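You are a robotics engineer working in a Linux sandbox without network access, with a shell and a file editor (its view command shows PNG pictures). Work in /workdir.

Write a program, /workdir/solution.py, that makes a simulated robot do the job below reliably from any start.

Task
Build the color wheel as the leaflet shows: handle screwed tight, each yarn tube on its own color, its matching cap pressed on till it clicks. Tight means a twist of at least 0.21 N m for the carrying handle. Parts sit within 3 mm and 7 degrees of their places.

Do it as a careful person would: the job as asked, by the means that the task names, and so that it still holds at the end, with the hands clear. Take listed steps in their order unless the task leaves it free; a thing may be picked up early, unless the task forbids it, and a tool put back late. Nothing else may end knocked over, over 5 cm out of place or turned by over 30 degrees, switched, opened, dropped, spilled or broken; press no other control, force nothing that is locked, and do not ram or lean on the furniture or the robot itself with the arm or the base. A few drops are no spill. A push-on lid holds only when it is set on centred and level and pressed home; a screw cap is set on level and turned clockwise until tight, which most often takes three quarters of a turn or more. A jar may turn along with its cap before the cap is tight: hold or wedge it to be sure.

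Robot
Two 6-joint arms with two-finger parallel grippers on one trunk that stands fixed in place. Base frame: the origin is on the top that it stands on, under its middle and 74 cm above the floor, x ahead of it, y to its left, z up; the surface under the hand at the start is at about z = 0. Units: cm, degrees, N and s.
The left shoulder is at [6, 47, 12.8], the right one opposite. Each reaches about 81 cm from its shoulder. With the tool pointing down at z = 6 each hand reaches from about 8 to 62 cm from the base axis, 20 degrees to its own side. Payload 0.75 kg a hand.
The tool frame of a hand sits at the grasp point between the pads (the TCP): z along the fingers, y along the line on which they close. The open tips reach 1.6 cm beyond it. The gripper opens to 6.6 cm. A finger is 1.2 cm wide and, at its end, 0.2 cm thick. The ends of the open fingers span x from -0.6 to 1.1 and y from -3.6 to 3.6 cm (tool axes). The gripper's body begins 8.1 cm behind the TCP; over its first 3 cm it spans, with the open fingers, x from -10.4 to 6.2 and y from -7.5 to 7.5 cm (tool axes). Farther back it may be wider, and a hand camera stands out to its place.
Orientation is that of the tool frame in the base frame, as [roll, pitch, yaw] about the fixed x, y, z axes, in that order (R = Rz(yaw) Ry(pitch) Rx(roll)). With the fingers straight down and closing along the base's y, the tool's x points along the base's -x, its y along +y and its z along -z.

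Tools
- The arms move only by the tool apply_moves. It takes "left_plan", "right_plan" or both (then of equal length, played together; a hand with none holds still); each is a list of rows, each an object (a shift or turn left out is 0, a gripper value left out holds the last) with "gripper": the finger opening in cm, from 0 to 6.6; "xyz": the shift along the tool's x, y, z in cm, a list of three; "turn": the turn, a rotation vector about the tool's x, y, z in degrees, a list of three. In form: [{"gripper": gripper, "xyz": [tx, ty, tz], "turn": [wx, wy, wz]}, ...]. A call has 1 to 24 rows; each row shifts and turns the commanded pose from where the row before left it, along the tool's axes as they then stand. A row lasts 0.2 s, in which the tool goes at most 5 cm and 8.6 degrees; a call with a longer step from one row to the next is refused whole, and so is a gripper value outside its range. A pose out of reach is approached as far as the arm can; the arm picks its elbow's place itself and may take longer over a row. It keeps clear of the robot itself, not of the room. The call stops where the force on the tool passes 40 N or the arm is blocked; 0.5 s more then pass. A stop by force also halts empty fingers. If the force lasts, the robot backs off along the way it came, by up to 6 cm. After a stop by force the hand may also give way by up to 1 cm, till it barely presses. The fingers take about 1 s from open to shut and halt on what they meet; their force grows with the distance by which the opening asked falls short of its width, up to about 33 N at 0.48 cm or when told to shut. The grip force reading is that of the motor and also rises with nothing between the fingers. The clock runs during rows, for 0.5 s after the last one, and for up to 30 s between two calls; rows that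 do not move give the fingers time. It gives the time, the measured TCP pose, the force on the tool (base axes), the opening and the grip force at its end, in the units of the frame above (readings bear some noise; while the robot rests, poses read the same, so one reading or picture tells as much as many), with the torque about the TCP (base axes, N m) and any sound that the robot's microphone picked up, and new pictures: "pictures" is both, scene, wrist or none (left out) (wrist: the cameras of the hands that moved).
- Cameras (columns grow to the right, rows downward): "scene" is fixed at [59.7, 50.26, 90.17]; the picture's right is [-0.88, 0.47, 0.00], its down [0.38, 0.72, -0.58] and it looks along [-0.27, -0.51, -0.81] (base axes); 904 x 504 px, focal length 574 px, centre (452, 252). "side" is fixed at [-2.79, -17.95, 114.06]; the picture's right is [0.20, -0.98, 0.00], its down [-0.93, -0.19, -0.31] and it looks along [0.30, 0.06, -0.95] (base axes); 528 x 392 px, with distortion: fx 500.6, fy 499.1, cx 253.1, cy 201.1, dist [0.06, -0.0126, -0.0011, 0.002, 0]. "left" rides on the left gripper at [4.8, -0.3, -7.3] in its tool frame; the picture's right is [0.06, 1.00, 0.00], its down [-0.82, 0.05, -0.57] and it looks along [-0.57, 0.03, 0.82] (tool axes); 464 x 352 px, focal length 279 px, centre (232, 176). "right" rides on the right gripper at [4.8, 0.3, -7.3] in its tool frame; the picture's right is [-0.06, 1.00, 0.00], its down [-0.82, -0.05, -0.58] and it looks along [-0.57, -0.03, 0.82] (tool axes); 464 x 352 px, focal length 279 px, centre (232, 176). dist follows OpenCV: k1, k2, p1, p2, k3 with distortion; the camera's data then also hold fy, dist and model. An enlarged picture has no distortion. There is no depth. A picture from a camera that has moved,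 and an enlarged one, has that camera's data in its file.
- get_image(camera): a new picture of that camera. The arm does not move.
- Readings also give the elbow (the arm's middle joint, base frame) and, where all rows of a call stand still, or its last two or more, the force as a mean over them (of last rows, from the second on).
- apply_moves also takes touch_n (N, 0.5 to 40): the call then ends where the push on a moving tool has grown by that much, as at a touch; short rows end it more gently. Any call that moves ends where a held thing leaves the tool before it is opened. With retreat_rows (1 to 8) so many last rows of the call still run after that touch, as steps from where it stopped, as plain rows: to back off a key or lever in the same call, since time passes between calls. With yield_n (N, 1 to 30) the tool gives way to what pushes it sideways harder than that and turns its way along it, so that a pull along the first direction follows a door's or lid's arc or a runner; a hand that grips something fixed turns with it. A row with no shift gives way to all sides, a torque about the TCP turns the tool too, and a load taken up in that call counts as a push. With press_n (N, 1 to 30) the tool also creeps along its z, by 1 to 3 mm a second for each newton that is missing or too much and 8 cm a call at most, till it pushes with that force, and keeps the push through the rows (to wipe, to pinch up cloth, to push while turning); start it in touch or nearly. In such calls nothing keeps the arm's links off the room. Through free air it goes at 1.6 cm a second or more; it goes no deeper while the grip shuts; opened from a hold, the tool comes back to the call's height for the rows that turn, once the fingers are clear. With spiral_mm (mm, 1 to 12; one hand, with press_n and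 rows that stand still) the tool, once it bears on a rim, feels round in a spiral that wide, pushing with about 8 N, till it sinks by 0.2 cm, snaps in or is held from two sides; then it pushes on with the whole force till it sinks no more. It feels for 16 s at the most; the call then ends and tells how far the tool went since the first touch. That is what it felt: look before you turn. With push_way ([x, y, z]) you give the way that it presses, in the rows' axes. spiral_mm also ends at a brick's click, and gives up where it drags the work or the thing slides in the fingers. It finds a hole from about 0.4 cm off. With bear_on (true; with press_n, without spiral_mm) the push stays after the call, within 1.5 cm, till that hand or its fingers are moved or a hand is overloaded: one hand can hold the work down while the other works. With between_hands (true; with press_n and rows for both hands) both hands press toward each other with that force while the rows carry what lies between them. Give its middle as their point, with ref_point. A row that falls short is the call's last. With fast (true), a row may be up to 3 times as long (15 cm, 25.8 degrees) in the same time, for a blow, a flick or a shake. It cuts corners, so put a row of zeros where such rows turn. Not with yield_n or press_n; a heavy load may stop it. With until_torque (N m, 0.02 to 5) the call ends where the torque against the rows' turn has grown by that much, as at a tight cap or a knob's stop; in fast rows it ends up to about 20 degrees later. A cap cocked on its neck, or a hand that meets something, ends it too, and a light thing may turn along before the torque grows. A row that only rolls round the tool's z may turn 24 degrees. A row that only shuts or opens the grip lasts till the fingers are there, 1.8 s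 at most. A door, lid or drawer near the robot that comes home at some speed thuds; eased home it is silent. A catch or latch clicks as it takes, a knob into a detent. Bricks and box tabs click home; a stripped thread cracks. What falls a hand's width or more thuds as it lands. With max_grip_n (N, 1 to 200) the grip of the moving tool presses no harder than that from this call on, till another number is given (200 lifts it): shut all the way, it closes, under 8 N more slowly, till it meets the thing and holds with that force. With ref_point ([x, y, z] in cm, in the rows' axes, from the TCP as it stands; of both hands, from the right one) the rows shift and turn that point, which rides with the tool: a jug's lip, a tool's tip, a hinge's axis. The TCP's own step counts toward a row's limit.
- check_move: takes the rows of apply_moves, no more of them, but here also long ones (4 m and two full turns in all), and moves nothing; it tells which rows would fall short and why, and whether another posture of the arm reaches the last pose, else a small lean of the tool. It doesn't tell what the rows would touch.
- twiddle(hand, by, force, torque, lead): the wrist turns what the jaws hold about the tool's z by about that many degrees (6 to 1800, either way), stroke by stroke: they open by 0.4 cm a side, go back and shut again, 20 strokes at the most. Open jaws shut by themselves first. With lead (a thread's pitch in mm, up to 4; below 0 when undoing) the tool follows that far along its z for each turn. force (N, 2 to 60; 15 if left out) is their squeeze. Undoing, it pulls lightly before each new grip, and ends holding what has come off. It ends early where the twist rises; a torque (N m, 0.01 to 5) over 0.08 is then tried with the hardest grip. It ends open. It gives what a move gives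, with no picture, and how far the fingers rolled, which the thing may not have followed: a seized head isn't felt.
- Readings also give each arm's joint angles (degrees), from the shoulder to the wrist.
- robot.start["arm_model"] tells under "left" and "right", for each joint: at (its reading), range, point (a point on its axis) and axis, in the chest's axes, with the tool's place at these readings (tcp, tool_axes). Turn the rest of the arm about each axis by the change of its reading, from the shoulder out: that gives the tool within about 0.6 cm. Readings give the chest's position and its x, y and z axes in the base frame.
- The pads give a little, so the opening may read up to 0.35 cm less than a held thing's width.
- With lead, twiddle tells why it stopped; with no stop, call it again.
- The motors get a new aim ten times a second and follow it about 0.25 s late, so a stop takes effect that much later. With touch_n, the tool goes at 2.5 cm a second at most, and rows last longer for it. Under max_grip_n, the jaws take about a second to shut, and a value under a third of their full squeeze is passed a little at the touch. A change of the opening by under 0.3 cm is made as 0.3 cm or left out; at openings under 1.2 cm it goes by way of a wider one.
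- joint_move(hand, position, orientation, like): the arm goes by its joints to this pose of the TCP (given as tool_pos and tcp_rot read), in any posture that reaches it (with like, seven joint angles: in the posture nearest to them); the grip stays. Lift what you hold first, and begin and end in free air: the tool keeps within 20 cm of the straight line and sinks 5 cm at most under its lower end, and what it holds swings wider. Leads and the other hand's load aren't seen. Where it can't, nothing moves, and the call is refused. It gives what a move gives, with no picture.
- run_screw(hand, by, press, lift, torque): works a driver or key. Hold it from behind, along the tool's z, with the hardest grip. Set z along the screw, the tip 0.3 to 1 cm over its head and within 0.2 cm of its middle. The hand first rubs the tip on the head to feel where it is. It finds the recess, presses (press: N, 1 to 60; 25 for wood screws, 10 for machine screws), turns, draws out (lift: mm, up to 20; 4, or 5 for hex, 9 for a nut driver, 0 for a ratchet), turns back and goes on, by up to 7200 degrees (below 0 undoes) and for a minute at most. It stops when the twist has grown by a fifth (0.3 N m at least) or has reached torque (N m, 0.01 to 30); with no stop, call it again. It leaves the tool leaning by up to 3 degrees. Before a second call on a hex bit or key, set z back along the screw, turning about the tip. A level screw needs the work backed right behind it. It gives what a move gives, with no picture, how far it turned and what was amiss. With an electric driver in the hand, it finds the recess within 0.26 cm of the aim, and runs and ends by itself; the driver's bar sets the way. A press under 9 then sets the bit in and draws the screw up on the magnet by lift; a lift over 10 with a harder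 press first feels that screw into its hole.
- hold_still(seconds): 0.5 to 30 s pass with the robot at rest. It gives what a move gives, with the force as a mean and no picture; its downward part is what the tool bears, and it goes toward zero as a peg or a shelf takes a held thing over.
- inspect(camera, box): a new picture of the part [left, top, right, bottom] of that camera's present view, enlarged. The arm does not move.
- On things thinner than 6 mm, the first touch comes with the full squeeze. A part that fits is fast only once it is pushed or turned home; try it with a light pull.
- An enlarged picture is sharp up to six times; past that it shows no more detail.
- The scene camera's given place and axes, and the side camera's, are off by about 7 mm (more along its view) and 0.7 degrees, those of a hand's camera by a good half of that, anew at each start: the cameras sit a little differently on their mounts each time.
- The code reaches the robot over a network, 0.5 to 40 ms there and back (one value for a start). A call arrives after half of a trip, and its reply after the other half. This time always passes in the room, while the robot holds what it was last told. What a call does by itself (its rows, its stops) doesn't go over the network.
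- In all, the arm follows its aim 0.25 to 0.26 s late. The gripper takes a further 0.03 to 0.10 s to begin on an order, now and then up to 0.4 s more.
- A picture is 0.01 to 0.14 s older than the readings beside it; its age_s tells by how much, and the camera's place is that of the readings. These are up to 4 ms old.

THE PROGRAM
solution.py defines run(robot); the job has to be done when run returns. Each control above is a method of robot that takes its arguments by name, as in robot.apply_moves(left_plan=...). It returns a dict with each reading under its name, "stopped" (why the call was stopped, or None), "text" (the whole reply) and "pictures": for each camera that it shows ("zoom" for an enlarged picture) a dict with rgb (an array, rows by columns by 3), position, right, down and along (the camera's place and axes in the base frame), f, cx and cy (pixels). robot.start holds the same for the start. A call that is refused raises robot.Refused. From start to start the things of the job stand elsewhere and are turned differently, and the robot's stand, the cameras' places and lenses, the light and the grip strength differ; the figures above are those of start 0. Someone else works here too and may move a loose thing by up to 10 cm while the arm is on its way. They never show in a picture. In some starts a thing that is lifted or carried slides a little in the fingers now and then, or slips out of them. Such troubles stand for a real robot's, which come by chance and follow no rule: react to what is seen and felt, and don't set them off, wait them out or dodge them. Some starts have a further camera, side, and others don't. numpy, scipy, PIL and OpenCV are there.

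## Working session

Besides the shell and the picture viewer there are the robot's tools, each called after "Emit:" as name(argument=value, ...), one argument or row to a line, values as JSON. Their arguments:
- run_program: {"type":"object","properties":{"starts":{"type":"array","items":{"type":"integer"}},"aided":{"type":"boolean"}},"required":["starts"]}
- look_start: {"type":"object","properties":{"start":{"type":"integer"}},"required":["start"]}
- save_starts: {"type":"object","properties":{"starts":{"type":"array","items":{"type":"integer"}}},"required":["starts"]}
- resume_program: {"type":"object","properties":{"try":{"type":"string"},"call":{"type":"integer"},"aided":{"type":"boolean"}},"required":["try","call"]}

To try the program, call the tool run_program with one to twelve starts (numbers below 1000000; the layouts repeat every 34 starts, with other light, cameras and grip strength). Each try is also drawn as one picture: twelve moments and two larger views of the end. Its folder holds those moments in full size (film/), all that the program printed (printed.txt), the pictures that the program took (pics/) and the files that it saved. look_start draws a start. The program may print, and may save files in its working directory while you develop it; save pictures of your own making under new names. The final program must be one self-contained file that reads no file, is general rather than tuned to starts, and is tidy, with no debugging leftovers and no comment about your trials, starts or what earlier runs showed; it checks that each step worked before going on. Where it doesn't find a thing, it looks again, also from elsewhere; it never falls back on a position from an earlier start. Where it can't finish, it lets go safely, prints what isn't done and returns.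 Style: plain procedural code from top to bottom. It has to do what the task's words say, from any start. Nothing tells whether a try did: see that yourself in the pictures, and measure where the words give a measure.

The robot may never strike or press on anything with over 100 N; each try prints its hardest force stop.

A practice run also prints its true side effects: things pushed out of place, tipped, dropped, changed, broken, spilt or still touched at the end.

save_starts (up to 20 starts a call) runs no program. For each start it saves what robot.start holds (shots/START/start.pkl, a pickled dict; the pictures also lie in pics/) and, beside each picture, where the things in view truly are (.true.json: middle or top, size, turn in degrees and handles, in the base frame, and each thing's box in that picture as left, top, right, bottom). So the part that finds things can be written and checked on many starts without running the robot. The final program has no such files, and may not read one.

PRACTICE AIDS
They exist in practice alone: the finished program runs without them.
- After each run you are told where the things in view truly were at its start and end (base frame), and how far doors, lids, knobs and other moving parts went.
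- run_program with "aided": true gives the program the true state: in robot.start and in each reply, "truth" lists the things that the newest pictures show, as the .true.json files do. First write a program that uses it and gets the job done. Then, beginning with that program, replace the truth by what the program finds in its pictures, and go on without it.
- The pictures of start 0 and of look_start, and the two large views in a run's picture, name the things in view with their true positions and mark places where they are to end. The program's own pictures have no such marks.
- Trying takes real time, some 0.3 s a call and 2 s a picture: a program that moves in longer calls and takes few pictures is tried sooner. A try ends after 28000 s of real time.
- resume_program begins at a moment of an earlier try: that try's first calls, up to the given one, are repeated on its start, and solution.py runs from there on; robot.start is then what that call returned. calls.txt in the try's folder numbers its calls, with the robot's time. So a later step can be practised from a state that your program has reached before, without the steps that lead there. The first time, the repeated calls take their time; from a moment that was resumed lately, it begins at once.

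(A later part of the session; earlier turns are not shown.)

```bash
cd /workdir; cat src/65_find.py src/68_check.py
```

```text
# ---------------------------------------------------------------- finding things

def outline(corners):
    """Points along a run of straight edges round a flat face, and the ways out of it."""
    corners = np.array(corners, float)
    points = np.concatenate([np.linspace(a, b, 12)[1:-1] for a, b in zip(corners, corners[1:])])
    normal = np.cross(corners[1] - corners[0], corners[2] - corners[1])
    return points, np.repeat(unit(np.cross(np.diff(corners, axis=0), normal)), 10, 0)


BOARD_OUTLINE = outline([[13.5 * x, 13.9 * y, 0.8] for x, y in ((1, 1), (-1, 1), (-1, -1), (1, -1), (1, 1))])
LEAFLET_OUTLINE = outline([[x, y, x * 1.73] for x, y in ((4, 21.1), (0.2, 21.1), (0.2, -21.1), (4, -21.1))])


def find_white_sheet(views, edges, low, high):
    """Place and axes of a white thing with this outline, standing between two corners; or None."""
    points, outward = edges
    images = [np.where(cv2.erode(open_area(view), np.ones((7, 7))) > 0,
                       np.log(cv2.blur(view.rgb.min(2).astype(np.float32), (3, 3)) + 10), np.nan) for view in views]

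    def contrast(places, yaw, offset):
        total, count = 0, 0
        for view, image in zip(views, images):
            inner, outer = (sample(image, project(view, places[:, None] + (points + d * outward) @ rot_z(yaw).T),
                                   outside=np.nan) for d in (-offset, offset))
            total = total + np.nansum(np.clip(inner - outer, -0.1, 0.25), 1)
            count = count + np.isfinite(inner - outer).sum(1)
        return total / (count + len(points))

    yaws = np.arange(-12, 13, 4.)
    for step in (1.6, 0.6, 0.2):
        xs, ys = np.meshgrid(*(np.arange(a, b + 0.01, step) for a, b in zip(low, high)))
        places = np.stack([xs.ravel(), ys.ravel(), 0 * xs.ravel()], 1)
        scores = np.array([contrast(places, yaw, max(0.8 * step, 0.3)) for yaw in yaws])
        i, j = np.unravel_index(scores.argmax(), scores.shape)
        place, yaw = places[j], yaws[i]
        low, high, yaws = place[:2] - 1.125 * step, place[:2] + 1.125 * step, yaw + np.arange(-3, 4) * step * 0.7
    return (place, rot_z(yaw)) if scores.max() > 0.05 else None


def find_fixtures(world, views):
    """Replace the cautious guesses about the table with the boards and the leaflet as they stand."""
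    world.fixtures = [thing for thing in world.fixtures if thing.kind != 'unseen things']
    world.fixtures.append(fixture('wheel', at_height(world.wheel, 0)))
    for kinds, low, high in ((('board', 'racks'), (24, 8), (44, 52)), (('board', 'pegs'), (24, -52), (44, -8))):
        pose = find_white_sheet(views, BOARD_OUTLINE, low, high)
        world.fixtures += [fixture(kind, *pose) for kind in kinds if pose]
    pose = find_white_sheet(views, LEAFLET_OUTLINE, (46, -16), (60, 16))
    if pose:
        world.fixtures = [thing for thing in world.fixtures if thing.kind != 'unseen leaflet']
        world.fixtures.append(fixture('leaflet', pose[0], pose[1] @ rot_y(30)))


def cover(image, view, points):
    """Blank the part of an image that shows the body round these points."""
    deepest = points[np.argmax(points @ view.axes[:, 2])]
    points = np.vstack(np.linspace(points, deepest, 16))
    ahead = points[(points - view.place) @ view.axes[:, 2] > 1]
    if len(ahead):
        cv2.fillConvexPoly(image, cv2.convexHull(np.round(project(view, ahead)).astype(np.int32)), 0)


def body_points(part, grow=0.0):
    """For each of a part's cylinders, points round its two rims."""
    return [part.p + np.vstack([circle(radius + grow, z, np.arange(0, 360, 30))[0] for z in (low - grow, high + grow)])
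            @ part.axes.T for radius, low, high in BODY[part.kind]]


def unexplained(world, view, part, grow=0.15):
    """The pixels that show neither the camera's own fingers nor a known thing of the part's color."""
    free = cv2.erode(open_area(view), np.ones((5, 5)))
    for other in neighbours(world, part):
        alike = other.color == part.color and 'plate' not in (part.kind, other.kind)
        brass = other.kind == 'handle' and part.color in ('orange', 'yellow')
        for points in body_points(other, grow) if alike or brass else ():
            cover(free, view, points)
    for k, color in enumerate(COLORS):
        if color == part.color:
            arc = circle(WHEEL_RADIUS, 0, np.linspace(-33, 33, 7) - 60 * k)[0]
            cover(free, view, on_wheel(world.wheel, np.vstack([arc, 0.28 * arc])))
    return free


def material(view, part):
    """The pixels that plainly show the part's material; glare washes a yellow out."""
    hue, saturation, value = np.moveaxis(hsv_of(view), -1, 0)
    if part.color in ('red', 'orange', 'yellow'):
        washed_out = (part.color == 'yellow') & (value > 0.94) & (np.abs(hue - 61) < 8) & (saturation > 0.19)
        return (likeness(view, part) > 0.4) & (saturation > 0.43) | washed_out
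    if part.color:
        return likeness(view, part) > 0.22
    return (likeness(view, part) > 0.42) & (saturation < (0.52 if part.kind == 'plate' else 0.25))


def layers_for(world, views, part):
    """For each view the pixels of the part's material, and those that tell whether the part is there."""
    layers = []
    for view in views:
        image, telling = material(view, part).astype(np.uint8), unexplained(world, view, part)
        if world.plate.done:
            beside_plate = np.ones_like(image)
            cover(beside_plate, view, body_points(world.plate)[0])
            telling &= beside_plate | image
        layers.append((view, image.astype(np.float32), telling))
    return layers


PLATE_LEVEL = 5.3
SHAPES = {'tube': (1.08, 4.15), 'cap': (1.55, 0.78), 'spacer': (1.5, 2.1), 'handle': (1.38, 3.3), 'plate': (8.7, 0.3)}
INSIDE = np.array([[a, b, 0, 0] for a in np.linspace(-0.9, 0.9, 10) for b in np.linspace(-0.8, 0.8, 5)])
STENCIL = np.vstack([INSIDE, [[a, b, 0, b] for a in np.linspace(-0.9, 0.9, 6) for b in (-1, 1)],
                     [[a, b, a, 0] for a in (-1, 1) for b in (-0.7, 0, 0.7)]])


def silhouette_match(kind, layers, centres, ups):
    """How well cylinders in these poses fill the part's color and end where it ends, up to 1."""
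    radius, half = SHAPES[kind]
    inner = len(INSIDE)
    gained, seen = np.zeros(len(centres)), np.zeros(len(centres))
    for view, image, free in layers:
        sight = unit(centres - view.place)
        across = unit(np.cross(ups, sight) + 1e-6)
        cos = np.minimum(np.abs((ups * sight).sum(1)), 1)[:, None]
        reach = half * np.sqrt(1 - cos ** 2) + radius * cos * np.sqrt(1 - STENCIL[:, 1] ** 2)
        length, width = STENCIL[:, 0] * reach + 0.7 * STENCIL[:, 2], STENCIL[:, 1] * radius + 0.7 * STENCIL[:, 3]
        offsets = length[..., None] * np.cross(sight, across)[:, None] + width[:, None] * across[:, None]
        pixels = project(view, centres[:, None] + offsets)
        weight = np.minimum(1, 35 / np.linalg.norm(centres - view.place, axis=1)) ** 2 * (sight @ view.axes[:, 2] > 0.3)
        valid = sample(free, pixels, True, 0) * weight[:, None]
        values = sample(image, pixels) * valid
        gained += values[:, :inner].mean(1) - 1.3 * values[:, inner:].mean(1)
        seen += valid[:, :inner].mean(1)
    return gained / (seen + 0.4)


def over_plate(world, points):
    return world.plate.done & (points[..., 2] > PLATE_LEVEL) & (np.hypot(*(points - world.wheel).T[:2]) < 9)


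def unlikeliness(world, kind, centres, ups):
    """A penalty for cylinders in these poses that lean, float above whatever is under them or sink into it."""
    radius, half = SHAPES[kind]
    rise = np.abs(ups[:, 2])
    lowest = centres[:, 2] - half * rise - radius * np.sqrt(np.maximum(1 - rise ** 2, 0))
    lowest -= PLATE_LEVEL * over_plate(world, centres)
    inside = [-gaps_to(thing, centres) for thing in world.fixtures if thing.kind in ('leaflet', 'arm base', 'pole')]
    leaning = rise < 0.9 if kind == 'cap' else (rise > 0.35) & (rise < 0.98)
    return (0.1 * leaning + 0.2 * np.clip(lowest - 1.3, 0, 1.5) + 0.4 * np.maximum(-0.3 - lowest, 0)
            + 0.6 * np.clip(np.max(inside, 0) + 0.6, 0, 2))


def pose_scores(world, kind, layers, centres, ups):
    return silhouette_match(kind, layers, centres, ups) - unlikeliness(world, kind, centres, ups)


def blob_poses(world, kind, layers):
    """Resting poses that would put a part on some patch of its color."""
    radius, half = SHAPES[kind]
    lying = [(0.5 + radius, direction(a)) for a in range(0, 180, 20)]
    rests = [(1.8, UP)] if kind == 'plate' else [(0.6 + half, UP)] + lying
    rests += [(4.2, unit(direction(a) + UP)) for a in range(0, 360, 30)] if kind == 'tube' else []
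    centres, ups = [], []
    for view, image, free in layers:
        _, _, stats, middles = cv2.connectedComponentsWithStats((image * free).astype(np.uint8))
        for area, middle in zip(stats[1:, cv2.CC_STAT_AREA], middles[1:] + 0.5):
            spot = on_level(view, middle, 2)
            size = area * (norm(spot - view.place) / view.f) ** 2 / (4 * radius * max(radius, half))
            if 0.15 < size < 3.5 and 2 < spot[0] < 68 and -68 < spot[1] < 63 - radius:
                for ground in (0, PLATE_LEVEL)[:1 + over_plate(world, on_level(view, middle, 7))]:
                    centres += [on_level(view, middle, ground + z) for z, _ in rests]
                    ups += [up for _, up in rests]
    return np.array(centres), np.array(ups)


def best_silhouette(world, part, layers, false_leads):
    """The pose in which the part best explains the views, and its score."""
    centres, ups = blob_poses(world, part.kind, layers)
    if len(centres) == 0:
        return None, 0
    for spread in (1.2, 0.8, 0.5, 0.25, 0):
        scores = pose_scores(world, part.kind, layers, centres, ups)
        scores -= sum(0.12 * (cdist(centres, [lead])[:, 0] < 3) for lead in false_leads)
        order = np.argsort(-scores)
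        coarse = np.round(np.hstack([centres / 3, np.abs(ups[:, 2:])]))
        _, distinct = np.unique(coarse[order], axis=0, return_index=True)
        best = np.repeat(order[np.sort(distinct)[:12]], 24)
        noise = world.rng.normal(0, spread, (2, len(best), 3)) * (np.arange(len(best)) % 24 > 0)[:, None]
        centres = centres[best] + noise[0] * ([1.5, 1.5, 0.1] if part.kind == 'plate' else [0.6, 0.6, 0.3])
        ups = unit(ups[best] + 0.12 * noise[1] * (ups[best, 2:] < 1))
    return new_part(part.kind, part.color, centres[0], axes_along(ups[0] * np.sign(ups[0][2] + 1e-6))), scores.max()


def clearest(views, part, count):
    ring = part.p + SHAPES[part.kind][0] * circle(1, 0, np.arange(0, 360, 45))[0]
    worth = [sample(open_area(view), project(view, ring), True, 0).mean() / norm(view.place - part.p)
             * (unit(part.p - view.place) @ view.axes[:, 2] > 0.3) for view in views]
    return [views[k] for k in np.argsort(worth)[::-1][:count] if worth[k] > 0]


def plate_heading(plate, views):
    """The turn about the plate's axis that puts its holes where the wood is missing."""
    def wood(angle):
        holes = plate.p + circle(RING_CIRCLE, PLATE_FACE, angle + np.arange(0, 360, 60))[0] @ plate.axes.T
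        return sum((sample(likeness(view, plate), project(view, holes)) - 1)
                   @ sample(open_area(view), project(view, holes), True, 0) for view in views)
    return min(range(0, 60, 4), key=wood)


def neighbours(world, part):
    return [other for other in world.parts if other is not part and other.p is not None]


def flipped(part):
    return Record(**{**vars(part), 'axes': part.axes * [1, -1, -1]})


def near_pose(part, shift, tilt):
    """The belief that a part is within about shift cm and tilt degrees of its present pose."""
    p0, up0 = part.p.copy(), part.axes[:, 2].copy()
    return lambda p, axes: np.concatenate([(p - p0) / shift, (axes[:, 2] - up0) / math.radians(tilt)])


def resting_axes(world, cap):
    """How a cap with its top up rests where it is: flat, or tipped outward over the rim of a board."""
    for board in (thing for thing in world.fixtures if thing.kind == 'board'):
        local = ((cap.p - board.p) @ board.axes)[:2]
        beyond = np.maximum(np.abs(local) - [12, 12.4], 0)
        if 1.75 < norm(beyond) < 3.5:
            outward = board.axes[:, :2] @ (unit(beyond) * np.sign(local))
            return axes_along(UP + outward * np.interp(norm(beyond), (2, 3), (0.55, 0.32)))
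    return np.eye(3)


def confirmed(world, guess, views):
    """The guessed part, fitted to the clearest views; None if they do not bear it out."""
    clear, others = clearest(views, guess, 5), neighbours(world, guess)
    if guess.kind == 'plate':
        guess.axes = guess.axes @ rot_z(plate_heading(guess, clear))
    trials = [Record(**vars(guess))] + [flipped(guess)] * (guess.kind == 'handle')
    shares = [fit_pose(trial, clear, others, (0.8, 0.4, 0.2), near_pose(trial, 1, 12)) for trial in trials]
    best = trials[np.argmax(shares)]
    if max(shares) < 0.2 or presence(best, clear, others) < 0.25:
        return None
    if best.kind == 'cap' and best.axes[2, 2] > 0.6:
        best.axes = resting_axes(world, best)
    elif best.kind != 'plate' and abs(best.axes[2, 2]) > 0.93:
        best.axes = np.diag([1, *np.sign(best.axes[[2, 2], 2])])
    return best


def locate(world, part, views):
    """Give a part the pose that the views bear out best, if they bear out any."""
    layers, false_leads = layers_for(world, views, part), list(part.false_leads)
    for _ in range(3):
        guess, score = best_silhouette(world, part, layers, false_leads)
        if score < 0.3:
            return
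        found = confirmed(world, guess, views)
        if found:
            part.p, part.axes = found.p, found.axes
            return
        false_leads.append(guess.p)


def credibility(world, part, views):
    """How well a part's pose agrees with the views, by its silhouette and by its edges."""
    silhouette = pose_scores(world, part.kind, layers_for(world, views, part), part.p[None], part.axes.T[2:])[0]
    return silhouette + presence(part, clearest(views, part, 5), neighbours(world, part))


def detect(world, parts, views):
    """Look for parts all over the views; those that may pass for each other are tried in either order."""
    for part in parts:
        part.p, part.oriented = None, False
    for color in (None, *COLORS):
        alike, outcomes = [part for part in parts if part.color == color], []
        for order in (alike, alike[::-1])[:len(alike)]:
            for part in order:
                part.p = None
            for part in order:
                locate(world, part, views)
            score = sum(credibility(world, part, views) for part in alike if part.p is not None)
            outcomes.append((score, [(part, part.p, part.axes) for part in alike]))
        for part, p, axes in max(outcomes, key=lambda outcome: outcome[0])[1] if alike else ():
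            part.p, part.axes = p, axes


# ---------------------------------------------------------------- keeping track of things

def lose(part, last):
    part.p, part.last, part.done, part.fastened, part.shunned = None, at_height(last, 0), False, False, []


def loose_parts(world):
    return [part for part in obstacles(world) if part.kind in VISIBLE and not part.done]


def search(world):
    """Look for the lost parts, first round where they were last and then all over the table."""
    views = []
    for count, within in ((4, 10), (8, math.inf), (8, math.inf)):
        lost = [part for part in world.parts if part.p is None]
        if not lost:
            return
        for part in loose_parts(world):     # it may have been taken for the lost one of its color
            if any(part.color == other.color and norm(part.p - other.last) < within for other in lost):
                lose(part, part.p)
        views += survey(world, count, lost[0].last if within < math.inf else None, views)
        detect(world, [part for part in world.parts if part.p is None], views)
    for part in world.parts:
        part.false_leads = []


def refind_wheel(world):
    """Find the wheel base anew, and move along what has been put on it."""
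    views = survey(world, 4, at_height(world.wheel, 0))
    wheel, share = max((spot_wheel(view, world.wheel, 12) for view in views), key=lambda found: found[1])
    for reach in (8, 4, 2):
        sightings = [(view, sector_edges(view, wheel, reach)) for view in views]
        if share < 0.15 or sum(len(edges[0]) for _, edges in sightings) < 60:
            raise Trouble('the wheel base is not to be found')
        wheel = least_squares(lambda x: np.concatenate([edge_misses(view, x, edges) for view, edges in sightings]),
                              wheel, loss='cauchy', f_scale=reach / 4).x
    if norm((wheel - world.wheel)[:2]) > 0.4 or abs(wrap(wheel[2] - world.wheel[2])) > 2:
        turn = rot_z(wheel[2] - world.wheel[2])
        for thing in obstacles(world):
            if thing.done or thing.kind == 'wheel':
                thing.p = at_height(wheel, 0) + turn @ (thing.p - at_height(world.wheel, 0))
                thing.axes = turn @ thing.axes
        world.wheel = wheel
    world.wheel_lost = False


def upright(part):
    return part.axes[2, 2] > math.cos(math.radians(7))


def likely_axes(world, part, fresh):
    """Axes to start a part's fit from, the likeliest first, each with the tilt that it may be off by."""
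    if part.kind == 'cap' and fresh and not (part.oriented and part.axes[2, 2] < 0.6):
        rest = resting_axes(world, part)
        tipped = [rot_z(angle) @ rot_y(25) for angle in range(0, 360, 90)]
        tipped += [part.axes] if part.axes[2, 2] < 0.8 else []
        return [(rest, 0.2 if rest[2, 2] == 1 else 3), (np.eye(3), 0.2)] + [(axes, 8) for axes in tipped]
    return [(np.eye(3), 0.2) if part.kind != 'plate' and upright(part) else (part.axes, 3)]


def refit(world, part, views, shift=0.8):
    """Bring a loose part's pose up to date from close views; it is lost if they do not show it there."""
    others, trials, shares = neighbours(world, part), [], []
    reaches = [reach for reach in (1.4, 0.8, 0.4, 0.2, 0.1, 0.06) if reach < 2 * shift]
    for axes, tilt in likely_axes(world, part, shift > 0.5):
        trials.append(new_part(part.kind, part.color, part.p, axes))
        belief = near_pose(trials[-1], [shift, shift, 0.35 if part.kind == 'cap' else 0.25], tilt)
        shares.append(fit_pose(trials[-1], views, others, reaches, belief))
    best = trials[0 if shares[0] > max(shares) - 0.25 else np.argmax(shares)]
    if presence(best, views, others) < (0.55 if shift > 0.5 else 0.35) or norm(best.p - part.p) > 3 * shift:
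        part.false_leads.append(part.p)
        lose(part, part.p)
        raise Trouble(f'the {part.name} is not where it was')
    part.p, part.axes = best.p, best.axes


def swung_fit(arm, views, others, reaches, belief, least):
    """The held part fitted to views, also as if it had swung about the pads; None if too little of it agrees."""
    part = arm.held.part
    pads, best = arm.p + arm.axes[:, 2], None
    for swing in (0, -12, 12, -24, 24, -36, 36):
        turn = turn_matrix(swing * arm.axes[:, 1])
        trial = new_part(part.kind, part.color, pads + turn @ (part.p - pads), turn @ part.axes)
        near = near_pose(trial, 0.4, 2 if part.kind == 'cap' else 4)
        share = fit_pose(trial, views, others, reaches, lambda p, axes: [*belief(p, axes), *near(p, axes)])
        share -= 0.2 * (swing != 0)
        if share > least:
            best, least = trial, share + 0.05
        if share > 0.62:
            break
    return best


def correct_hold(arm, pose):
    """Take a measured pose for that of the held part; one that has swung far calls for a new plan."""
    part = arm.held.part
    swung = angle_between(pose.axes[:, 2], part.axes[:, 2]) > 9
    arm.held = hold_between(arm.p, arm.axes, part, pose)
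    update_pose(arm)
    if swung:
        raise Trouble(f'the {part.name} has turned in the fingers')


def refit_in_hand(arm):
    """Measure with the hand's own camera how its part sits between the fingers."""
    view, across = look(arm), arm.axes[:, 1]

    def belief(p, axes):
        return (p - arm.p) @ across / 0.1, axes[:, 2] @ across / 0.02

    pose = swung_fit(arm, [view], (), (0.8, 0.4, 0.2, 0.1, 0.06), belief, 0.45)
    if pose:
        correct_hold(arm, pose)
    return view


def hold_between(p, axes, part, pose):
    return Record(part=part, p=(pose.p - p) @ axes, axes=axes.T @ pose.axes, spoilt=False)


def watch_for_strays(world, view, around):
    """Notice loose parts that have come near a point, by patches of their color that nothing accounts for."""
    for color in COLORS:
        probe = new_part('cap', color)
        free = unexplained(world, view, probe, 1.0)
        if world.plate.p is not None:
            cover(free, view, np.vstack(body_points(world.plate, 1.0)))
        _, _, stats, middles = cv2.connectedComponentsWithStats(material(view, probe) * free)
        for area, middle in zip(stats[1:, cv2.CC_STAT_AREA], middles[1:]):
            spot = on_level(view, middle, 2)
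            if (area * (norm(spot - view.place) / view.f) ** 2 > 2 and norm((spot - around)[:2]) < 10
                    and all(gaps_to(thing, spot) > 1 for thing in world.fixtures if 'leaflet' in thing.kind)
                    and all(norm(spot - earlier) > 4 for earlier in world.strays)):
                world.strays.append(spot)
                for part in loose_parts(world):
                    if part.color == color:
                        lose(part, spot)
                raise Trouble(f'something {color} has come in the way')


def openness(view, tube, end):
    """How much one end of a tube looks like the open one, where the bare wall runs on far past the yarn."""
    eye = (view.place - tube.p) @ tube.axes

    def changes(points):
        steps = np.diff(sample(smoothed(view), project(view, tube.p + points @ tube.axes.T)).mean(-2), axis=0)
        return steps - steps.mean(0)

    def past_yarn(lengths):
        return (end * (4.165 + lengths) - 0.185)[:, None] * UP

    half = math.degrees(math.acos(1.25 / math.hypot(eye[0], eye[1])))
    sides = circle(1, 0, heading(eye) + np.array([-half, half]))[0]
    across = np.arange(1.1, 1.42, 0.015)[:, None, None, None] * sides[:, None]
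    near, far = (changes(across + past_yarn(np.linspace(*span, 12))) for span in ((-0.1, 0.2), (0.42, 0.68)))
    arc = circle(1.2, 0, heading(eye) + 180 * (eye[2] * end > 4.75) + np.arange(-60, 61, 5))[0]
    bottom = np.linalg.norm(changes(arc + past_yarn(np.arange(0.22, 0.52, 0.015))[:, None]), axis=-1).max()
    wall = np.clip((near * far).sum() / norm(near) ** 2, 0, 1) + min(norm(far) / norm(near), 1.2)
    return wall - 0.5 * math.log(bottom + 0.002)


def hollowness(view, cap, end):
    """How far the shading of one end of a cap is from that of a plain face."""
    local = np.vstack([circle(radius, 0.8 * end, np.arange(0, 360, 15))[0] for radius in np.arange(0.4, 1.35, 0.15)])
    shade = np.log(sample(hsv_of(view)[..., 2], project(view, cap.p + local @ cap.axes.T)) + 0.03)
    return np.std(shade - local @ np.linalg.lstsq(local, shade, rcond=None)[0])


def girth(view, handle, end):
    """How wide one end of the handle shows."""
    eye = (view.place - handle.p) @ handle.axes
    half = math.degrees(math.acos(1.45 / max(1.5, math.hypot(eye[0], eye[1]))))
    radii, sides = np.arange(0.9, 2.0, 0.03), circle(1, 0, heading(eye) + np.array([-half, half]))[0]
    local = radii[:, None, None, None] * sides[:, None] + end * np.linspace(2.1, 2.8, 8)[:, None] * UP
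    dark = sample(likeness(view, handle), project(view, handle.p + local @ handle.axes.T)).mean(-1)
    return radii[(dark[:-4] - dark[4:]).argmax(0) + 2].sum()


def right_way_round(world, part, view):
    """The evidence in a close view that the part's top is the end taken for it; below 0 it is the other."""
    if part.kind == 'tube':
        return openness(view, part, 1) - openness(view, part, -1)
    if part.kind == 'cap':
        facing = unit(view.place - part.p) @ part.axes[:, 2]
        plainness = np.clip(2.5 * math.log(0.065 / (hollowness(view, part, np.sign(facing)) + 1e-3)), -2, 2)
        return np.sign(facing) * plainness * np.interp(abs(facing), (0.3, 0.45, 0.85, 0.95), (0, 1, 1, 0.5))
    trials = [Record(**vars(part)), flipped(part)]
    kept, turned = (fit_pose(trial, [view], neighbours(world, part), belief=near_pose(trial, 0.5, 8))
                    for trial in trials)
    return 6 * (kept - turned) + 2.5 * (girth(view, part, 1) - girth(view, part, -1))


def examine(world, part):
    """Tell the top of a part from its bottom, with as many close views as it takes."""
    arm = min(world.arms, key=lambda arm: norm(part.p - shoulder_of(arm)))
    evidence, places = 0.0, []

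    def cost(place):
        facing = abs(unit(place - part.p) @ part.axes[:, 2])
        return (4 * abs(facing - 0.7 * (part.kind == 'cap')) + norm(place - part.p) / 20
                + sum(3 * math.exp(-norm(place - earlier) / 5) for earlier in places))

    while abs(evidence) < 1.8 and len(places) < 3:
        from_above = part.kind == 'cap' and not places      # only this tells well whether a cap is on its side
        q = best_view(world, arm, part.p, (15, 18, 23), (5, 12) if from_above else (5, 20, 40), cost)
        if q is None:
            raise Trouble(f'there is no good view of the {part.name}')
        travel(world, arm, q, OPEN)
        view = closeup(arm, part.p, 6)
        refit(world, part, [view], 0.5 if places else 0.8)
        evidence += right_way_round(world, part, view)
        places.append(view.place)
    if evidence < 0:
        part.axes = flipped(part).axes
    part.oriented = True
```

```bash
cd /workdir; cat src/90_steps.py
```

```text
# ---------------------------------------------------------------- the steps of the job

THREAD, PITCH = 0.5, 0.125      # how far the handle sinks as it is screwed on, in all and with each turn
TIGHT = 0.27                    # N m beyond the wrist's own friction
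ATTEMPTS = 18


def seating_pose(world, arm):
    """The tool pose that puts the held part on its seat."""
    part = arm.held.part
    p, axes = seat_of(world, part)
    return tool_for(arm.held, p, matching_axes(part.axes, new_part(part.kind, None, p, axes)))


def hover(world, arm, *heights):
    """Take the held part through these heights over its first touch with its seat."""
    p, tool = seating_pose(world, arm)
    for height in heights:
        glide(arm, p + (ENTRY[arm.held.part.kind] + height) * UP, tool, step=1.5, rest=1)


def line_up(world, arm):
    """Come down to just over the first touch, again and again until the part's lower end is well centred."""
    part = arm.held.part
    for tolerance in (0.07, 0.08, 0.1, 0.12, 0.15):
        hover(world, arm, 0.55, 0.25)
        lower_end = part.p + BODY[part.kind][0][1] * part.axes[:, 2]
        if norm((lower_end - seat_of(world, part)[0])[:2]) < tolerance:
            return
        hover(world, arm, 1.4, 0.9)


def insert(world, arm, postures):
    """Bring the held part down onto its seat; where it meets a rim it is lifted and gauged anew."""
    part = arm.held.part
    seat = seat_of(world, part)[0]
    rest = THREAD * (part.kind == 'handle')
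    hover(world, arm, 1.8)
    gauge(world, arm, postures, seat)
    for _ in range(4):
        hover(world, arm, 1.3, 0.9)
        gauge(world, arm, postures, seat)
        line_up(world, arm)
        p, tool = seating_pose(world, arm)
        lower(arm, p + (rest - 0.1) * UP, tool, 0.5)
        check_grip(arm)
        if part.p[2] - seat[2] - rest < (0.7 if part.kind == 'cap' else 0.45):
            return
        hover(world, arm, 1.8)
    arm.held.spoilt = part.kind != 'plate'
    raise Trouble(f'the {part.name} does not go onto its seat')


def press(arm):
    """Push straight down, harder step by step, until there is a click; whether the push became a firm one."""
    p, axes = arm.p, arm.axes
    for force in range(6, 37, 5):
        q = joints_for(arm, at_height(p, arm.p[2]), axes, arm.q)
        if arm.clicks or arm.force[2] > 26 or arm.p[2] < p[2] - 2 or q is None:
            break
        follow(arm, [q + force * push_torques(q) * SOFTNESS], step=12, rest=1, free=False)
    return arm.force[2] > 22


def twist(arm, height):
    """Turn the held handle clockwise, down from a height, as far as the wrist goes; whether the torque ended it."""
    handle, path, q = arm.held.part, [], arm.q
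    for angle in range(8, 330, 8):
        sunk = at_height(handle.p, height - PITCH * angle / 360)
        q = joints_for(arm, *tool_for(arm.held, sunk, rot_z(-angle) @ handle.axes), q)
        if not comfortable(q, 3) or q[5] > 160:
            break
        path.append(q)
    return bool(path and follow(arm, path, turn=8, free=False, until_torque=0.2)['stopped'])


def start_thread(world, arm):
    """Give the handle a first turn under a light push, and see that it stays down on its stud."""
    park(world, arm.other)
    twist(arm, SEAT_HEIGHT['handle'] + THREAD - 0.2)
    if world.handle.p[2] > SEAT_HEIGHT['handle'] + THREAD + 0.35:
        raise Trouble('the handle does not take the thread')


def tighten(arm, friction):
    """Turn on by small steps; whether the torque at rest has been high enough three times."""
    firm = 0
    for _ in range(12):
        if firm == 3 or not comfortable(arm.q, 0):
            break
        aim = arm.aim + [0, 0, 0, 0, 0, 2.5]
        play(arm, rows_to(arm, [aim]))
        arm.aim = aim
        firm += arm.torque[2] > friction + TIGHT
    return firm == 3


def regrip_handle(world, arm, force):
    """Open, turn the wrist back and close on the handle's knob again; gives the wrist's friction."""
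    handle = world.handle
    arm.held = None
    set_grip(arm, 4.8)
    handle.p = at_height(world.wheel, np.clip(handle.p[2] - SEAT_HEIGHT['handle'], 0, THREAD) + SEAT_HEIGHT['handle'])
    handle.axes = np.eye(3)
    p = tool_for(new_hold(handle, 0, GRIP_HEIGHTS['handle'][0]), handle.p, handle.axes)[0]
    q = joints_for(arm, p + UP, tool_down(heading(arm.axes[:, 0])), arm.q)
    if q is None:
        raise Trouble('the handle is out of reach')
    follow(arm, [back for back in joint_line(q, np.array([*q[:5], -160])) if comfortable(back, 3)] or [q], turn=16)
    friction = np.clip(abs(arm.torque[2]), 0.08, 0.2)
    glide(arm, p, tool_down(heading(arm.axes[:, 0])))
    set_grip(arm, 0, force)
    handle.p = at_height(arm.p, handle.p[2])
    arm.held = hold_between(arm.p, arm.axes, handle, handle)
    check_grip(arm)
    return friction


def screw_on(world, arm):
    """Screw the handle down, stroke by stroke; whether it got tight."""
    force = GRIP_FORCE['handle']
    for _ in range(9):
        friction = regrip_handle(world, arm, force)
        if twist(arm, world.handle.p[2] - 0.05):
            if tighten(arm, friction):
                return True
            force += 4
    return False


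def offset_from_seat(world, part):
    """How far a part is beside its seat and over it, and how much it leans."""
    offset = part.p - seat_of(world, part)[0]
    return norm(offset[:2]), offset[2], angle_between(part.axes[:, 2], UP)


def on_its_seat(world, part):
    beside, over, lean = offset_from_seat(world, part)
    return beside < 0.6 and abs(over) < 1.0 and lean < 10


def judge(world, part, views, pressed=False):
    """Note from views of its seat whether a part is done, is lost or needs more work."""
    if not measure(world, part, views):
        lose(part, seat_of(world, part)[0])
        raise Trouble(f'the {part.name} is not to be seen on its seat')
    beside, over, lean = offset_from_seat(world, part)
    if part.kind == 'cap':
        part.done = on_its_seat(world, part) and (part.fastened or pressed and over < 0.3)
    elif part.kind == 'handle':
        part.done = on_its_seat(world, part) and part.fastened and (over < 0.3 or part.mendings > 0)
    else:
        part.done = beside < 0.35 and over < 0.25 and lean < 6
    if not part.done:
        raise Trouble(f'the {part.name} is not home yet')


def fasten_handle(world, arm):
    """Screw on the handle that stands on its stud between the fingers, and look at the result."""
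    try:
        world.handle.fastened = screw_on(world, arm)
    finally:
        let_go(arm)
    judge(world, world.handle, views_round_wheel(world, 2))


def seat(world, stance):
    """Carry the held part to its seat, fasten it there and look at the result."""
    arm, part = stance.arm, stance.hold.part
    postures = watch_postures(world, stance)
    carry(world, stance)
    arm.clicks = 0
    insert(world, arm, postures)
    if part.kind == 'handle':
        start_thread(world, arm)
        return fasten_handle(world, arm)
    if part.kind == 'cap':
        press(arm)
    let_go(arm)
    part.fastened = arm.clicks > 0
    judge(world, part, watch(world, arm, postures, field_of(part, stance.p)))


def fasten(world, part):
    """Screw on the handle that already stands on its stud, or press a cap home with the shut fingers."""
    heights = {'handle': GRIP_HEIGHTS['handle'][0], 'cap': BODY['cap'][0][2] + 1.1}
    stances = [find_stance(world, arm, new_hold(part, lean, heights[part.kind]), part.p, np.eye(3))
               for arm in world.arms for lean in ((0,) if part.kind == 'handle' else LEANS[:3])]
    if not any(stances):
        raise Trouble(f'neither arm reaches the {part.name}')
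    stance = min(filter(None, stances), key=lambda stance: stance.cost)
    arm = stance.arm
    stance.width *= part.kind == 'handle'
    travel(world, arm, stance.back, stance.width)
    arm.stance, arm.clicks = stance, 0
    p, tool = pose_at(arm, stance.q)
    glide(arm, p + UP, tool, step=2)
    glide(arm, p, tool)
    if part.kind == 'handle':
        park(world, arm.other)
        return fasten_handle(world, arm)
    pressed = press(arm)
    let_go(arm)
    part.fastened |= arm.clicks > 0
    judge(world, part, views_round_wheel(world, 2), pressed)


def come_clear(arm):
    """Raise the hand from where it was at work, with its part if it still has one."""
    if arm.held:
        play(arm, [{}] * 4)
        if not gripping(arm):
            lose(arm.held.part, arm.p)
            arm.held = None
    if arm.stance and arm.held:
        stance, arm.stance = arm.stance, None
        glide(arm, at_height(arm.p, pose_at(arm, stance.above)[0][2]))
    elif arm.stance:
        let_go(arm)


def recover(world):
    """Bring the hands clear, and find again what has been lost."""
    for arm in world.arms:
        come_clear(arm)
    if world.wheel_lost:
        refind_wheel(world)
    for part in world.parts:
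        may_be_seated = part.p is None and (world.plate.done or not part.color)
        if may_be_seated and norm((part.last - seat_of(world, part)[0])[:2]) < 2:
            measure(world, part, views_round_wheel(world, 2))
    search(world)


def blocker_of(world, part):
    """The nearest loose part that may keep the fingers from this one and can itself be taken."""
    nearby = [other for other in loose_parts(world) if other is not part and norm(other.p - part.p) < 12]
    for other in sorted(nearby, key=lambda other: norm(other.p - part.p)):
        if taking_stances(world, other):
            return other
    lose(part, part.p)
    raise Trouble(f'there is no way to take the {part.name}')


def advance(world, part):
    """One move of a part: onto its seat if an arm can put it there, else to a better place."""
    holder = next((arm for arm in world.arms if arm.held), None)
    part = holder.held.part if holder else part
    if part.p is None:
        raise Trouble(f'the {part.name} is not to be found')
    if not holder and on_its_seat(world, part) and (part.fastened or part.mendings < 2):
        part.mendings += 1
        if part.kind in ('cap', 'handle'):
            return fasten(world, part)
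        return judge(world, part, views_round_wheel(world, 2))
    if not (holder or part.oriented or part.kind in ('spacer', 'plate') or part.axes[2, 2] > 0.8):
        examine(world, part)
    takes = [Record(arm=holder, hold=holder.held, cost=0)] if holder else taking_stances(world, part)
    if not takes:
        return advance(world, blocker_of(world, part))
    taking, leaving, final = plan_move(world, part, takes)
    if holder or take(world, taking):
        (seat if final else put_down)(world, leaving)


def work_on(world, part, finished):
    """Move a part on until finished() holds, mending what goes wrong on the way."""
    troubled, world.setbacks = False, 0
    for _ in range(ATTEMPTS):
        try:
            if troubled:
                recover(world)
            troubled = False
            if not finished():
                advance(world, part)
            if finished():
                return
        except (Trouble, ValueError) as trouble:
            print(f'{part.name}: {trouble}')
            troubled, world.setbacks = True, world.setbacks + 1
    raise Trouble(f'gave up on the {part.name}')


def get_bearings(world):
    """Calibrate the arms and find everything on the table."""
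    for attempts_left in (2, 1, 0):
        try:
            views = calibrate(world)
            views += survey(world, 12, earlier=views)
            break
        except Trouble:
            if not attempts_left:
                raise
    find_fixtures(world, views)
    for part in world.parts:
        part.last = np.array([33, 25 if part.color else -35, 0])
    detect(world, world.parts, views)
    search(world)


def check_all(world):
    """Look once more at the finished wheel; what no longer shows on its seat is lost."""
    views = views_round_wheel(world, 4)
    for part in world.parts[:1:-1]:
        capped = any(other.done and (other.kind, other.color) == ('cap', part.color)
                     for other in neighbours(world, part))
        if not capped and not (measure(world, part, views) and on_its_seat(world, part)):
            lose(part, seat_of(world, part)[0])


def lies_ready(world, part):
    """Whether a part is off the wheel base, where the plate would cover it; the handle has to stand as well."""
    return part.p is None or (len(free_arms(world)) == 2 and distance_from_post(world, part) > WHEEL_RADIUS
                              and (upright(part) or part is not world.handle))


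def build(world):
    get_bearings(world)
    for part in world.parts[2:]:
        work_on(world, part, lambda: lies_ready(world, part))
    for _ in range(2):
        for part in world.parts:
            work_on(world, part, lambda: part.done)
        check_all(world)
        if all(part.done for part in world.parts):
            return


def wind_up(world, arm):
    """Put down what the arm still holds, and park it."""
    come_clear(arm)
    if arm.held:
        try:
            arm.held.spoilt = True
            put_down(world, plan_move(world, arm.held.part, [Record(arm=arm, hold=arm.held, cost=0)])[1])
        except Trouble:
            lower(arm, at_height(arm.p, 1), arm.axes, 0.5)
            let_go(arm)
    park(world, arm)


def run(robot):
    world = new_world(robot)
    try:
        build(world)
    except Exception as trouble:
        print(f'Stopped: {trouble}.')
    for arm in world.arms:
        try:
            wind_up(world, arm)
        except Trouble as trouble:
            print(f'The {arm.name} arm is not parked: {trouble}.')
    undone = [part.name for part in world.parts if not part.done]
    print('Not done: ' + ', '.join(undone) + '.' if undone else 'The color wheel is built.')
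```

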